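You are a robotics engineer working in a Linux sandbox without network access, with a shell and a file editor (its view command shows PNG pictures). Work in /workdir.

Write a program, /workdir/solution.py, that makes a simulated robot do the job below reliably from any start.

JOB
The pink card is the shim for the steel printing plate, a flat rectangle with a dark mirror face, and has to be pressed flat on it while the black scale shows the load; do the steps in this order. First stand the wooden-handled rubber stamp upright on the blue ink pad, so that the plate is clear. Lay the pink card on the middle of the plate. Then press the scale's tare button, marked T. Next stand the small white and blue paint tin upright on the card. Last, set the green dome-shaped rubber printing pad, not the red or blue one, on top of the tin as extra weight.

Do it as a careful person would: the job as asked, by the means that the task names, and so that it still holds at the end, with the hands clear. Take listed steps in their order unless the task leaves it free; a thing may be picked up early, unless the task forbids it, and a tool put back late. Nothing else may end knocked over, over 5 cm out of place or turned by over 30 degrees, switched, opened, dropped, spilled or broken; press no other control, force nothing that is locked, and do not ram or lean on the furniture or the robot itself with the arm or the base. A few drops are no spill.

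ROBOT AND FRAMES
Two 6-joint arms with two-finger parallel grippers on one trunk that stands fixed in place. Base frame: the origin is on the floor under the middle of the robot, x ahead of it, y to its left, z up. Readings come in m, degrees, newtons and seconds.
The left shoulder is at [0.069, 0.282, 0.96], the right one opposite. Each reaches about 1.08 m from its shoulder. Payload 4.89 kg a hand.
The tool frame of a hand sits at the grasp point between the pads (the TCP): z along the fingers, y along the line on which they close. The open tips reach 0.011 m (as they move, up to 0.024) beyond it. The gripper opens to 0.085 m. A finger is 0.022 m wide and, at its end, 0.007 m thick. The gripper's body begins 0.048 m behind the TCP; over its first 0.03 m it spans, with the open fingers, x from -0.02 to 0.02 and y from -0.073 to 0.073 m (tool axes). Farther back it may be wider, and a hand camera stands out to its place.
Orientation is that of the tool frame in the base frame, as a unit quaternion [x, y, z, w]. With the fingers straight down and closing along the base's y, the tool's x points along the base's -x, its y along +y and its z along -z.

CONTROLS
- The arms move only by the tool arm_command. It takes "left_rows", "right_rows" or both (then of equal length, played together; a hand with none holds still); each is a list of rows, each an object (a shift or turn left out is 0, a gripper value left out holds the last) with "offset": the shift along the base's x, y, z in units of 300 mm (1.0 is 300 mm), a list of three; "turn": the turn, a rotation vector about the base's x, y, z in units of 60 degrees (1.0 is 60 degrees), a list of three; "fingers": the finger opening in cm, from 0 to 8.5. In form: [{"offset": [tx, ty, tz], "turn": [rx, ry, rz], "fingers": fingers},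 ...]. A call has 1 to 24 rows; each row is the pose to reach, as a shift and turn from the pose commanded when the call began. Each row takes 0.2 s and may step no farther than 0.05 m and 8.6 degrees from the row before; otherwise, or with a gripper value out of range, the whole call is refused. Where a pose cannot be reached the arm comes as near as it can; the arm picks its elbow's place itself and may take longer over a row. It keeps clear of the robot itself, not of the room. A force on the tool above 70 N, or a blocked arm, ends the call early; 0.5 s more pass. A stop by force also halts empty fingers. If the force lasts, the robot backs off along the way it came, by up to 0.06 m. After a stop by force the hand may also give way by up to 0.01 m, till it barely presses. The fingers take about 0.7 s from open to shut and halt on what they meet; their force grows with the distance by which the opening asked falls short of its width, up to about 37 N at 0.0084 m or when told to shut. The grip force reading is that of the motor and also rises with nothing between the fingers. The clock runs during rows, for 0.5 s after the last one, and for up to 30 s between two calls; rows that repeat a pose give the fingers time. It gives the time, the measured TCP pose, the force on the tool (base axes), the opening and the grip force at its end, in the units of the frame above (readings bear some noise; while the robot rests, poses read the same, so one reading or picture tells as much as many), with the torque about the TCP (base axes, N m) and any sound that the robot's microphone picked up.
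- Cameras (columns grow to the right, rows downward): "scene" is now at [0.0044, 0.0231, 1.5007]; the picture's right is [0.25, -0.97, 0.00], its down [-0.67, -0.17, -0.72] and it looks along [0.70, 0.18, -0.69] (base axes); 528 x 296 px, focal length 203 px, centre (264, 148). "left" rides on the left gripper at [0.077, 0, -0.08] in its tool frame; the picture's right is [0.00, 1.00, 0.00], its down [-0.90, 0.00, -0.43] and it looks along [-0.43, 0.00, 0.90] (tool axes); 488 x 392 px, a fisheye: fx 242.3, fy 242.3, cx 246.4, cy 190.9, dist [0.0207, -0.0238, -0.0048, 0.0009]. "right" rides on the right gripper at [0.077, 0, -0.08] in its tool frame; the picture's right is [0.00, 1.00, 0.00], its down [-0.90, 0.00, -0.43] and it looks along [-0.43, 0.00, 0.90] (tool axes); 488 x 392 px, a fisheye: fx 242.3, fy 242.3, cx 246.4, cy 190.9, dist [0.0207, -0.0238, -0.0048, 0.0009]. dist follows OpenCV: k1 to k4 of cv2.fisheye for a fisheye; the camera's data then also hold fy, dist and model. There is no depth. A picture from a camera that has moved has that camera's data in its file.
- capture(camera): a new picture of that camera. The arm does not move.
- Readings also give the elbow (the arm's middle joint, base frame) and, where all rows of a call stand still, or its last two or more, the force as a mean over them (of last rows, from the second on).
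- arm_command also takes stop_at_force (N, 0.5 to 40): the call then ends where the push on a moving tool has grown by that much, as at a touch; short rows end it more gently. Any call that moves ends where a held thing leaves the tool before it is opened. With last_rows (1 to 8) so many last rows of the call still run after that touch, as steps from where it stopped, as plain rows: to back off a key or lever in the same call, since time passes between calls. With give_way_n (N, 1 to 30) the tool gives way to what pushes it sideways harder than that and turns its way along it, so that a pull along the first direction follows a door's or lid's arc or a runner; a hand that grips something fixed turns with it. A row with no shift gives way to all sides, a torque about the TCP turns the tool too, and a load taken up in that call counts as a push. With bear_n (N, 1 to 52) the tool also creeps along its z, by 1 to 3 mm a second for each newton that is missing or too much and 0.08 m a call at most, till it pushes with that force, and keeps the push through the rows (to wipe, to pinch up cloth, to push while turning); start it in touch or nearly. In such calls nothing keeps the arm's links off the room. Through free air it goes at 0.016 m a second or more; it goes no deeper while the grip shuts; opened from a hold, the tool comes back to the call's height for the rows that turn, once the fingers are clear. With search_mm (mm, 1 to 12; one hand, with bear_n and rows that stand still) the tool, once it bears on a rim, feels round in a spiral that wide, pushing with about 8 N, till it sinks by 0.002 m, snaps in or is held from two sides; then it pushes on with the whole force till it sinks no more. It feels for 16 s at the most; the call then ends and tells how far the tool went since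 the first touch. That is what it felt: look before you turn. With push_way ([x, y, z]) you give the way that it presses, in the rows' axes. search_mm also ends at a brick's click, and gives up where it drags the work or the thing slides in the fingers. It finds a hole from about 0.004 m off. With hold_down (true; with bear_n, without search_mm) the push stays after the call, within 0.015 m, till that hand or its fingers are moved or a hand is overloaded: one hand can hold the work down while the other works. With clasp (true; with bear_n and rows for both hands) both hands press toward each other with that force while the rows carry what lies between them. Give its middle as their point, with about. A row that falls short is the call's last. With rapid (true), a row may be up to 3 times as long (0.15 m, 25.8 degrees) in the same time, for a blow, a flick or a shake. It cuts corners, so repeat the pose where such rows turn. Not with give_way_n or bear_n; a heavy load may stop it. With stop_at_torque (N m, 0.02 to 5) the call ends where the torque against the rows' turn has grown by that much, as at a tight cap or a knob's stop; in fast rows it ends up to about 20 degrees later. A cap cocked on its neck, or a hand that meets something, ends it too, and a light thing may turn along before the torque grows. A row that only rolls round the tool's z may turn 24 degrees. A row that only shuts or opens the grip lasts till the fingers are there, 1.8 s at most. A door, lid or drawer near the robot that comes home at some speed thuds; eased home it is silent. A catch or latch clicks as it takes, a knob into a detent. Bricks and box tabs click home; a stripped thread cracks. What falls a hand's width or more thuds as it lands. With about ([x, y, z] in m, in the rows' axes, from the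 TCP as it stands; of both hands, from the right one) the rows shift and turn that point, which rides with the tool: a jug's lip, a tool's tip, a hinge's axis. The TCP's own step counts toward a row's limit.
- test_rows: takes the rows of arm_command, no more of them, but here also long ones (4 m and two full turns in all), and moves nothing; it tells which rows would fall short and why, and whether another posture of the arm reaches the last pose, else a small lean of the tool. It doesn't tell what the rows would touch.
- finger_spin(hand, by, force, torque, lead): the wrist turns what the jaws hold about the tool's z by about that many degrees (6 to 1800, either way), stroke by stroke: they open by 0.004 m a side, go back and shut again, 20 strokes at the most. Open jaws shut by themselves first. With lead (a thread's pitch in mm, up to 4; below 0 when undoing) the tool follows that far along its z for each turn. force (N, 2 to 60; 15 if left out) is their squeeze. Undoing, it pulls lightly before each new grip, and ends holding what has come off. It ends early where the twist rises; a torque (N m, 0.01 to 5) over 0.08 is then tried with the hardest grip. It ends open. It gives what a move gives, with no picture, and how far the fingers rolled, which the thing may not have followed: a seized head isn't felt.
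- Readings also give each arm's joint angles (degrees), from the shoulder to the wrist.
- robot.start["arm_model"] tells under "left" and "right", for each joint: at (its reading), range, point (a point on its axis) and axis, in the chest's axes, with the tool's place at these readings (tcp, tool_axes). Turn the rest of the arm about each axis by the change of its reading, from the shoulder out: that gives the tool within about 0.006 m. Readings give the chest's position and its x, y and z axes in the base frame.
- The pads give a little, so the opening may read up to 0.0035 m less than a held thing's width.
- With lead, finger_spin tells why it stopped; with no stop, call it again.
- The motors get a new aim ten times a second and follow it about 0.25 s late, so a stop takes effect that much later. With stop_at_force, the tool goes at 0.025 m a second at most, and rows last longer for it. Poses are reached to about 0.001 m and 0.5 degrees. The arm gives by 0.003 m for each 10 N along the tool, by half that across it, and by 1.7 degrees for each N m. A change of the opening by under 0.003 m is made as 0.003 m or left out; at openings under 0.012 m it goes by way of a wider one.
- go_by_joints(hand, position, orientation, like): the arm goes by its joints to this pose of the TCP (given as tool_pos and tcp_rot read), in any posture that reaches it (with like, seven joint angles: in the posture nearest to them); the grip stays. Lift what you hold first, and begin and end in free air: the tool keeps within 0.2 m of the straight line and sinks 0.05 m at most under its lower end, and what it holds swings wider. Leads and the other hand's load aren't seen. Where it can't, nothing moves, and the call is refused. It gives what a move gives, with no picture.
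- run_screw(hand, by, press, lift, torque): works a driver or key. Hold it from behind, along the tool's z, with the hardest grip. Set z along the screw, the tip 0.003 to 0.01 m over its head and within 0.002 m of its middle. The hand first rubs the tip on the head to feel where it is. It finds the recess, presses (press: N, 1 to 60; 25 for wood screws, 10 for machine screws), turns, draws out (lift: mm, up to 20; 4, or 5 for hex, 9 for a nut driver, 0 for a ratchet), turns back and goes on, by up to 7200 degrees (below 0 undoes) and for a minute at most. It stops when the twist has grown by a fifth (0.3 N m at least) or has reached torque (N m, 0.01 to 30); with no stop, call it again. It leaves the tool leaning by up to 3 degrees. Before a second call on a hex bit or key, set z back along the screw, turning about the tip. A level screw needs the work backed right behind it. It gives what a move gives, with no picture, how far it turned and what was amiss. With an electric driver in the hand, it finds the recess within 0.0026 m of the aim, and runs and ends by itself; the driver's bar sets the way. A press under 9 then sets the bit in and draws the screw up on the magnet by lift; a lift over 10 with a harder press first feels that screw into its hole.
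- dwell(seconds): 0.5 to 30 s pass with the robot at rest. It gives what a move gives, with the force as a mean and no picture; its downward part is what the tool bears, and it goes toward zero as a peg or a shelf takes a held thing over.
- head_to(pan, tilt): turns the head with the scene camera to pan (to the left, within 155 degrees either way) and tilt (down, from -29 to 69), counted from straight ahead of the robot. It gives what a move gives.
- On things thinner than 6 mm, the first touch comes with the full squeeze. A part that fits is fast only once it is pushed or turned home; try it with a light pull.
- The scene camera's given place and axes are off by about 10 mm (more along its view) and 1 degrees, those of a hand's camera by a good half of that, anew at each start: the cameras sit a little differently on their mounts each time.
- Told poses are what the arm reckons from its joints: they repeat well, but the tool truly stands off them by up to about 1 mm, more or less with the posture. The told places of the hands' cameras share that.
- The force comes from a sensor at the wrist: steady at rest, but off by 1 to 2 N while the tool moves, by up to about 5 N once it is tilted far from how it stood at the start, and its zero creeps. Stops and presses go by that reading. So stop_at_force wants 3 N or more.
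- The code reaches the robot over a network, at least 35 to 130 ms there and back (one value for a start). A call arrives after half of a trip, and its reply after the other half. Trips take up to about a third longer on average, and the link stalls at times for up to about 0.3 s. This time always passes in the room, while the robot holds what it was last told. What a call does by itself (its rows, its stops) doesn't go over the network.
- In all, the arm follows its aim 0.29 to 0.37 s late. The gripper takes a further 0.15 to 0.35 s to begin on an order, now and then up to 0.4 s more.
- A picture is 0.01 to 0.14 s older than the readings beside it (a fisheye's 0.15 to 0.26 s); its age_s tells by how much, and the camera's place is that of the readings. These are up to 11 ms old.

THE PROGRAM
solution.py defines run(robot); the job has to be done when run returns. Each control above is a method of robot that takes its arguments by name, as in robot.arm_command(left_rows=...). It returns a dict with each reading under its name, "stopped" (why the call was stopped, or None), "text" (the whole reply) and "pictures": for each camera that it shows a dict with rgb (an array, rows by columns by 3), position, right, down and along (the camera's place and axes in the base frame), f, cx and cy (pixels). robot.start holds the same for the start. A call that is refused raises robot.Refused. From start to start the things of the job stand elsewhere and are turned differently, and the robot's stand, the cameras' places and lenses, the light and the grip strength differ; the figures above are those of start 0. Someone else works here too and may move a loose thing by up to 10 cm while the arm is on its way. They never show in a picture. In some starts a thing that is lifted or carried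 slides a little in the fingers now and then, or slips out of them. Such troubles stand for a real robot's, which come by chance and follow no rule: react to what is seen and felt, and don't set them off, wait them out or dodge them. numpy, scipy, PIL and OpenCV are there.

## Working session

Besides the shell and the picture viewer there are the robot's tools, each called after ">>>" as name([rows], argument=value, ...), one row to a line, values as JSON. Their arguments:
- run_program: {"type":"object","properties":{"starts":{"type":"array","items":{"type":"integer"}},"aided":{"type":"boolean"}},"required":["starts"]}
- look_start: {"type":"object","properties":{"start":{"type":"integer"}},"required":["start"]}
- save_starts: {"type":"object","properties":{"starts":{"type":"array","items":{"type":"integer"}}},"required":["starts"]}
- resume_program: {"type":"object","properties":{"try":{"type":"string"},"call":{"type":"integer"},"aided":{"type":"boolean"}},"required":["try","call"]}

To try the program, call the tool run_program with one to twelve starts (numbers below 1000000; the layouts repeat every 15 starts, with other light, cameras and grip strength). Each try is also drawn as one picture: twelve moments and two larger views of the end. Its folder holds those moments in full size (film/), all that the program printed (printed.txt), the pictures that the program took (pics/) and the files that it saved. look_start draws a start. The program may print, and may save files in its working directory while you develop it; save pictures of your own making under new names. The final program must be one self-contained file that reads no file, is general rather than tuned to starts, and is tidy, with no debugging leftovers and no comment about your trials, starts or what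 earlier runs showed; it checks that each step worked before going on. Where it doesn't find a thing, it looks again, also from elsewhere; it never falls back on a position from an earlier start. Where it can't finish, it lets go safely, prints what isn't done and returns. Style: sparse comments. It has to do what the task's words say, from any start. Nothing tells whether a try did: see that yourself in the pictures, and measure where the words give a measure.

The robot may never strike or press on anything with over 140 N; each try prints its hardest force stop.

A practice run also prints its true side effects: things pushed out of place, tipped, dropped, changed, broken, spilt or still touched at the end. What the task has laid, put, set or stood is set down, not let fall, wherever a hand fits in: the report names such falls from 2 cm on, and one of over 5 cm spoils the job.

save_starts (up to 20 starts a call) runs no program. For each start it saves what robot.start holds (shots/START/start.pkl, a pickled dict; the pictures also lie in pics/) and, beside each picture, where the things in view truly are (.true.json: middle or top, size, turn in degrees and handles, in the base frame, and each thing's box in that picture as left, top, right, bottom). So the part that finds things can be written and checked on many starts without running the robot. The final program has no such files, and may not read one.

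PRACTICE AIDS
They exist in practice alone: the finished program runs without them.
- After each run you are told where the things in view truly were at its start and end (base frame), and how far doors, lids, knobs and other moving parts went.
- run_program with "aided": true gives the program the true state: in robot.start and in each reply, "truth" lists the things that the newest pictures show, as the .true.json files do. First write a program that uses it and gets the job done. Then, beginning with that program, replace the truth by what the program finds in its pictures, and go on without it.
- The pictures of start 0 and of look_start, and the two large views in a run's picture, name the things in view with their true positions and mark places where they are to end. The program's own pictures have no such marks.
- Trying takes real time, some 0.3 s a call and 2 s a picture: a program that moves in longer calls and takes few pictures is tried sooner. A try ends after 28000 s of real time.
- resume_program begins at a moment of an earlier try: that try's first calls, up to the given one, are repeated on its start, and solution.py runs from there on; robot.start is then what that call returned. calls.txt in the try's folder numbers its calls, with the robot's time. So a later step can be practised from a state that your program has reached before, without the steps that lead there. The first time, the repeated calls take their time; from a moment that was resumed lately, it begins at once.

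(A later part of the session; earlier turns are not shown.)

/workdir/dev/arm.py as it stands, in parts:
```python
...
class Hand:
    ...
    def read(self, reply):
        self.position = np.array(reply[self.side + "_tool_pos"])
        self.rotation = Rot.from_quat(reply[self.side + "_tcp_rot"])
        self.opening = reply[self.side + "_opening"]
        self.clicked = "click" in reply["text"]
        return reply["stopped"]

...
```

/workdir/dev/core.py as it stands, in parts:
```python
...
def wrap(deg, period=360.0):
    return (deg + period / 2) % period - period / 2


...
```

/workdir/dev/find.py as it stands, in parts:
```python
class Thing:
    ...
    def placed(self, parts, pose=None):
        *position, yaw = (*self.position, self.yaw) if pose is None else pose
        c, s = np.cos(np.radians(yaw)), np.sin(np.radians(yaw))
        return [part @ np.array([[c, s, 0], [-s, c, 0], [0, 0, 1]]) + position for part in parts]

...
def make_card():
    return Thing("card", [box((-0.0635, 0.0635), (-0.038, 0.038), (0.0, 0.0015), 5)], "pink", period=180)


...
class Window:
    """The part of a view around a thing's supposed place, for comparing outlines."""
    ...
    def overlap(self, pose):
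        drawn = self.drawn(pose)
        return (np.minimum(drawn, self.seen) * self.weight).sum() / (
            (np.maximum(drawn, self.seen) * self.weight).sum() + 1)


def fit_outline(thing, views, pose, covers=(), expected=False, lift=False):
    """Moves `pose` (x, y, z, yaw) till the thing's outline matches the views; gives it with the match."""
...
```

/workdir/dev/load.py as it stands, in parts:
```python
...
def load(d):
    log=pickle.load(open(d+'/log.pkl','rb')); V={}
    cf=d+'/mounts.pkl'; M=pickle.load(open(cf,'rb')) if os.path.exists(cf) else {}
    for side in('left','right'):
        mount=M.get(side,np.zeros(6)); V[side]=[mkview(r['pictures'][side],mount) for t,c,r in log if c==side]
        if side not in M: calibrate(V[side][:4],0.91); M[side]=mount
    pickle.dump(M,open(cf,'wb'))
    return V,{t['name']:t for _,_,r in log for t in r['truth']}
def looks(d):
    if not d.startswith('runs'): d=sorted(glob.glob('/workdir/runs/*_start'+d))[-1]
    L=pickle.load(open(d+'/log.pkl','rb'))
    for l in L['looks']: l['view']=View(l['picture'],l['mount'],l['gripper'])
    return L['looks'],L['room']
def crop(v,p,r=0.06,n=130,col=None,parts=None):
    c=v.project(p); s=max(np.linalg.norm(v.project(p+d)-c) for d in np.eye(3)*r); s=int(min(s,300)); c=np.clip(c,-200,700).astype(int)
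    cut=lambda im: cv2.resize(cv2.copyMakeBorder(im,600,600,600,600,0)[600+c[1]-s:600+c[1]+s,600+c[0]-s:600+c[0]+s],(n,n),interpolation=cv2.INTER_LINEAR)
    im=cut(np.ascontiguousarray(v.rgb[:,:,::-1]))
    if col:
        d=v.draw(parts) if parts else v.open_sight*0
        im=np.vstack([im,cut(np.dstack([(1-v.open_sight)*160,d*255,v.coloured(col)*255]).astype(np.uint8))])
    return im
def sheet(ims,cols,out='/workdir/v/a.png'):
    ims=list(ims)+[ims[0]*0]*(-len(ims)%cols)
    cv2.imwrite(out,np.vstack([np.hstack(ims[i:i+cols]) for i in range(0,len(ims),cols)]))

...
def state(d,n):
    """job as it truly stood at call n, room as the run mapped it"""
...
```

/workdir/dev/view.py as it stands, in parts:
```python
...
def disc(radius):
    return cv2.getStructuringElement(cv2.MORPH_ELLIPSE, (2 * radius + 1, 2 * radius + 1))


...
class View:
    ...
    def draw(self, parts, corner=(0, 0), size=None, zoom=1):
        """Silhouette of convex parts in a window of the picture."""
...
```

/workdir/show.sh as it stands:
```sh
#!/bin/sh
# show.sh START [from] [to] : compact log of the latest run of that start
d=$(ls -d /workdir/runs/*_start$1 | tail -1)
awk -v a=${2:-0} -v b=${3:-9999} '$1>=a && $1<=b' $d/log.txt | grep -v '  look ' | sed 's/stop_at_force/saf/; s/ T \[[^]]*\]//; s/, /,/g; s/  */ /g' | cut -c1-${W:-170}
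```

```bash
cd /workdir && echo 86; W=140 ./show.sh 86 75 100 | grep -v ' cmd '; echo 89; W=140 ./show.sh 89 175 | grep -v ' cmd .*{} .*op 0.08' | cut -c1-130 | head -50; echo 76;  W=160 ./show.sh 76 85 | grep -B8 -A12 slipped | head -34
```

```text
86
 77 121.3 SEE card True [ 0.4515 -0.237 0.91 ] 147.2 err [ 0.5 -0. ] 0.2 true [ 0.451 -0.237 0.911] tilt 0 0.1s
 80 126.2 SEE card True [ 0.4514 -0.2363 0.91 ] 147.2 err [0.4 0.7] 0.2 true [ 0.451 -0.237 0.911] tilt 0 0.1s
 85 137.3 LAY_CARD
 85 137.3 FIND card
 87 138.4 SEE card True [ 0.3834 -0.1904 0.91 ] 159.8 err [0.4 0.6] -0.2 true [ 0.383 -0.191 0.911] tilt 0 0.1s
 87 138.4 PINCH left
 94 157.9 SEE card False [ 0.3834 -0.1904 0.91 ] 159.8 err [0.4 0.6] -0.2 true [ 0.383 -0.191 0.911] tilt 0 0.3s
 94 157.9 RAISED in pinch Setback('the card is not where it was')
 94 157.9 RAISED in lay_card Setback('the card is not where it was')
 94 157.9 LET_GO
 95 159.8 LAY_CARD
 95 159.8 FIND card
 97 160.9 SEE card True [ 0.3842 -0.1913 0.91 ] 160.2 err [ 1.2 -0.3] 0.2 true [ 0.383 -0.191 0.911] tilt 0 0.0s
 97 160.9 PINCH left
89
175 290.9 SEE tin True [0.6034 0.092 0.9395] 0.0 err [0.4 1. ] 0.0 true [0.603 0.091 0.976] tilt 0 0.0s
175 290.9 FIND green pad
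175 290.9 PICK green pad tin
179 296.1 SEE green pad True [0.4058 0.0885 0.91 ] 0.0 err [0.8 0.5] 0.0 true [0.405 0.088 0.938] tilt 0 0.0s
181 300.1 cmd left 11 {'saf': 5} [0.4065,0.088,0.9381] F [-0.3,0.2,0.4] op 0.0851 0.1 
183 301.1 SEE green pad True [0.4059 0.0886 0.91 ] 0.0 err [0.9 0.6] 0.0 true [0.405 0.088 0.938] tilt 0 0.0s
184 303.1 cmd left 3 {} [0.406,0.0869,0.9409] F [-1.7,-2.8,6.5] op 0.0524 24.2 
184 303.1 PUT left green pad tin
185 304.4 cmd left 2 {} [0.4062,0.0887,0.9878] F [-0.5,-0.3,-1.3] op 0.0517 21.3 
186 307.9 cmd left 14 {} [0.6042,0.0904,1.0766] F [-0.6,-0.3,-1.4] op 0.0517 21.6 
188 308.9 HELD green pad true-TCP [-0.001 0.002 -0.004] tilt 0
188 308.9 SEE tin True [0.9256 0.0946 0.91 ] 0.0 err [322.6 3.6] 0.0 true [0.603 0.091 0.976] tilt 0 0.1s
188 308.9 RAISED in put Setback('no room to set the green pad down')
188 308.9 RAISED in stand Setback('no room to set the green pad down')
188 308.9 LET_GO
189 311.4 cmd left 24 {'saf': 4} [0.6038,0.0901,1.0438] F [-0.6,0.0,0.9] op 0.0517 21.4 STOP stopped in row 9 (left hand): the for
190 312.8 cmd left 24 {'saf': 4} [0.6038,0.0901,1.0436] F [-0.7,-0.1,0.6] op 0.0517 22.0 STOP stopped in row 4 (left hand): the fo
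191 314.2 cmd left 24 {'saf': 6} [0.6038,0.0901,1.0436] F [-0.5,0.3,1.0] op 0.0517 21.3 STOP stopped in row 4 (left hand): the for
193 317.5 STAND green pad tin
193 317.5 FIND tin
196 322.4 SEE tin False [0.9256 0.0946 0.91 ] 0.0 err [322.6 3.6] 0.0 true [0.603 0.091 0.976] tilt 0 0.0s
203 342.6 SEE tin False [0.9256 0.0946 0.91 ] 0.0 err [322.6 3.6] 0.0 true [0.603 0.091 0.976] tilt 0 0.1s
203 342.6 SURVEY
249 413.4 SEE scale True [0.6005 0.0903 0.938 ] -0.1 err [0.5 0.3] -0.1 true [0.6 0.09 0.933] tilt 0 1.5s
249 413.4 SEE ink pad True [ 0.7106 -0.2761 0.91 ] 79.1 err [-3.4 1.9] -0.9 true [ 0.714 -0.278 0.924] tilt None 0.4s
249 413.4 SEE card True [0.6015 0.0917 0.938 ] -0.4 err [0.5 0.7] -0.4 true [0.601 0.091 0.939] tilt 0 1.1s
249 413.4 SEE stamp True [ 0.7144 -0.2748 0.924 ] 85.6 err [0.4 0.2] 2.6 true [ 0.714 -0.275 0.963] tilt 0 0.5s
249 413.4 SEE tin False [0.9256 0.0946 0.91 ] 0.0 err [322.6 3.6] 0.0 true [0.603 0.091 0.976] tilt 0 0.6s
249 413.4 SEE green pad False [0.6036 0.0917 1.0127] 0.1 err [ 0.6 -0.3] 0.0 true [0.603 0.092 1.04 ] tilt 0 1.8s
249 413.4 SURVEY 
294 489.6 SEE scale True [0.6004 0.0903 0.938 ] -0.1 err [0.4 0.3] -0.1 true [0.6 0.09 0.933] tilt 0 1.3s
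294 489.6 SEE ink pad True [ 0.711 -0.2761 0.91 ] 79.8 err [-3. 1.9] -0.2 true [ 0.714 -0.278 0.924] tilt None 0.3s
294 489.6 SEE card False [0.6015 0.0917 0.938 ] -0.4 err [0.5 0.7] -0.4 true [0.601 0.091 0.939] tilt 0 1.1s
294 489.6 SEE stamp True [ 0.7144 -0.2746 0.924 ] 85.3 err [0.4 0.4] 2.3 true [ 0.714 -0.275 0.963] tilt 0 0.3s
294 489.6 SEE tin False [0.9256 0.0946 0.91 ] 0.0 err [322.6 3.6] 0.0 true [0.603 0.091 0.976] tilt 0 0.6s
294 489.6 SEE green pad False [0.6036 0.0917 1.0127] 0.1 err [ 0.6 -0.3] 0.0 true [0.603 0.092 1.04 ] tilt 0 0.8s
294 489.6 RAISED in find Unfinished('the tin is not to be seen')
294 489.6 RAISED in stand Unfinished('the tin is not to be seen')
294 489.6 LET_GO
76
119 201.5 cmd left 6 {} [0.2811,-0.1528,0.915] F [0.4,-1.3,-1.6] op 0.0295 0.1 
120 203.9 cmd left 9 {'saf': 5} [0.3232,-0.168,0.9151] F [-0.4,-1.3,-1.8] op 0.0295 0.0 
121 205.6 cmd left 3 {} [0.3233,-0.1681,0.9151] F [-0.3,-1.3,-1.8] op 0.013 0.0 
122 208.2 cmd left 10 {} [0.3307,-0.1704,0.9604] F [0.6,-1.1,-2.1] op 0.013 0.0 
123 210.1 cmd left 3 {} [0.3307,-0.1704,0.9604] F [0.6,-1.1,-2.3] op 0.0025 29.4 
123 210.1 LAY left
124 211.7 cmd left 4 {} [0.3312,-0.1711,1.0407] F [0.1,-1.0,-1.9] op 0.0025 28.8 
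125 214.3 cmd left 21 {} [0.4347,-0.0665,1.0281] F [0.3,-1.4,-2.2] op 0.0 28.3 STOP stopped in row 11 (left hand): the held thing left the tool; the commanded p
125 214.3 RAISED in lay Setback('the card slipped out')
125 214.3 RAISED in lay_card Setback('the card slipped out')
125 214.3 LET_GO
126 215.7 cmd left 4 {} [0.4349,-0.0665,1.0977] F [0.2,-1.7,-2.3] op 0.0 28.5 
126 215.7 LAY_CARD
126 215.7 FIND card
128 216.8 SEE card True [ 0.4791 -0.1046 0.91 ] -17.6 err [-0.9 -0.6] 0.4 true [ 0.48 -0.104 0.911] tilt 0 0.5s
128 216.8 SLIDE 
129 220.5 cmd left 3 {} [0.4348,-0.0665,1.0976] F [0.3,-1.9,-2.2] op 0.0853 0.2 
130 226.0 cmd left 24 {} [0.4597,-0.0873,1.0523] F [-1.0,0.3,0.0] op 0.0853 0.0 
131 230.3 cmd left 18 {} [0.4786,-0.1046,1.0152] F [-0.4,-0.2,-0.6] op 0.0853 0.0 
132 231.1 cmd left 1 {} [0.4797,-0.1046,1.0122] F [0.2,-1.1,0.4] op 0.0853 0.1 
134 232.2 SEE card True [ 0.4798 -0.1049 0.91 ] -17.7 err [-0.2 -0.9] 0.3 true [ 0.48 -0.104 0.911] tilt 0 0.1s
135 236.0 cmd left 8 {'saf': 5} [0.4796,-0.1048,0.9372] F [-0.1,-0.9,1.0] op 0.0853 0.0 
```

```bash
cd /workdir
cat > /tmp/t.py <<'E'
exec(open('/workdir/dev/load.py').read())
job,L=state('86',94); l=[l for l in L if l['n']==94][0]; v=l['view']; c=job.card
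pose=np.r_[c.position,c.yaw]; w=Window(v,c,pose,[]); print(w.visible,w.overlap(pose),fit_outline(c,[v],pose,expected=True))
a=crop(v,c.position,0.1,300,'pink',c.placed(c.marks))
job,L=state('89',188); l=[l for l in L if l['n']==188][0]; v=l['view']
b=crop(v,np.array([0.9256,0.0946,0.98]),0.08,300,'blue')
job,L=state('68',147); l=[l for l in L if l['n']==147][0]; v=l['view'];c=job.tin
d=crop(v,c.top,0.04,300,'blue',c.placed(c.marks))
sheet([a,b,d],3)
E
python3 /tmp/t.py
```

```text
0.9909122 0.4048508 (array([  0.3884,  -0.1902,   0.91  , 158.3115]), 0.0)
```

View /workdir/v/a.png

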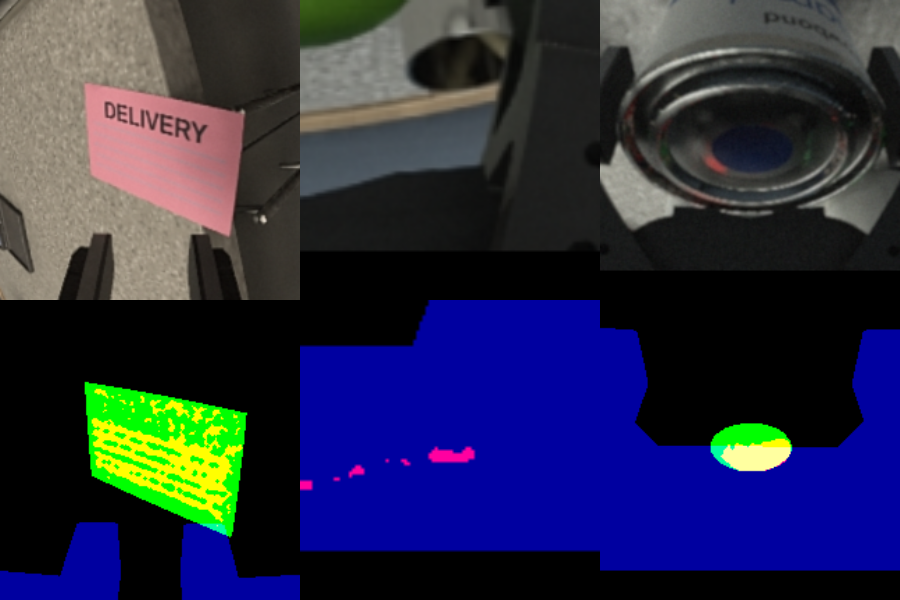

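```bash
cd /workdir && cat > /tmp/t.py <<'E'
exec(open('/workdir/dev/load.py').read())
for s in ('86','85','76','79','82','68'):
  L,_=looks(s)
  for side in ('left','right'):
    out=[];hs=[]
    for l in L:
        if l['side']!=side: continue
        v=l['view']; sm=cv2.GaussianBlur(v.rgb.astype(np.float32),(0,0),0.8); w=np.median((sm/np.maximum(v.balanced,1e-6))[150:250,200:300].reshape(-1,3),0); out.append(w/w.mean())
        t=l['truth'].get('delivery card')
        if t and np.linalg.norm(l['position']-t['centre'])<0.3:
            c=make_card(); c.position=np.array(t['centre']); c.yaw=t['yaw']; m=(cv2.erode(v.draw(c.placed(c.marks)),disc(3))*v.open_sight>0.9)&(v.hsv[...,1]>0.1)
            if m.sum()>300: hs.append(np.percentile(wrap(v.hsv[...,0][m]-332),[25,75]))
    out=np.array(out); hs=np.array(hs)
    print(s,side,'white R',np.percentile(out[:,0],[0,50,100]).round(2),'B',np.percentile(out[:,2],[0,50,100]).round(2),'pink hue-332',(hs.min().round(),np.median(hs).round(),hs.max().round()) if len(hs) else '')
E
python3 /tmp/t.py | sed 's/np.float..//g'
```

```text
86 left white R [0.96 1.03 1.08] B [0.91 0.98 1.03] pink hue-332 ((19.0), (22.0), (23.0))
86 right white R [1.   1.01 1.01] B [0.97 0.97 0.97] pink hue-332 ((-1.0), (3.0), (5.0))
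85 left white R [0.99 1.   1.  ] B [0.98 0.98 0.98] pink hue-332 ((-121.0), (3.0), (117.0))
85 right white R [0.97 0.98 0.98] B [1. 1. 1.] pink hue-332 ((-0.0), (2.0), (5.0))
76 left white R [0.97 0.98 0.98] B [0.99 0.99 1.  ] pink hue-332 ((-111.0), (2.0), (118.0))
76 right white R [0.98 0.98 0.99] B [0.98 0.98 0.98] pink hue-332 ((-1.0), (3.0), (6.0))
79 left white R [0.99 1.   1.  ] B [0.97 0.98 0.98] pink hue-332 ((-121.0), (4.0), (117.0))
79 right white R [0.99 0.99 0.99] B [0.98 0.98 0.98] pink hue-332 ((-2.0), (2.0), (5.0))
82 left white R [1.   1.01 1.01] B [0.97 0.97 0.97] pink hue-332 ((-110.0), (3.0), (117.0))
82 right white R [1.   1.   1.01] B [0.97 0.97 0.98] pink hue-332 ((-1.0), (3.0), (5.0))
68 left white R [1.01 1.02 1.02] B [0.96 0.96 0.96] pink hue-332 ((-109.0), (1.0), (66.0))
68 right white R [0.97 0.98 0.98] B [0.99 1.   1.  ] pink hue-332 ((-6.0), (1.0), (5.0))
```

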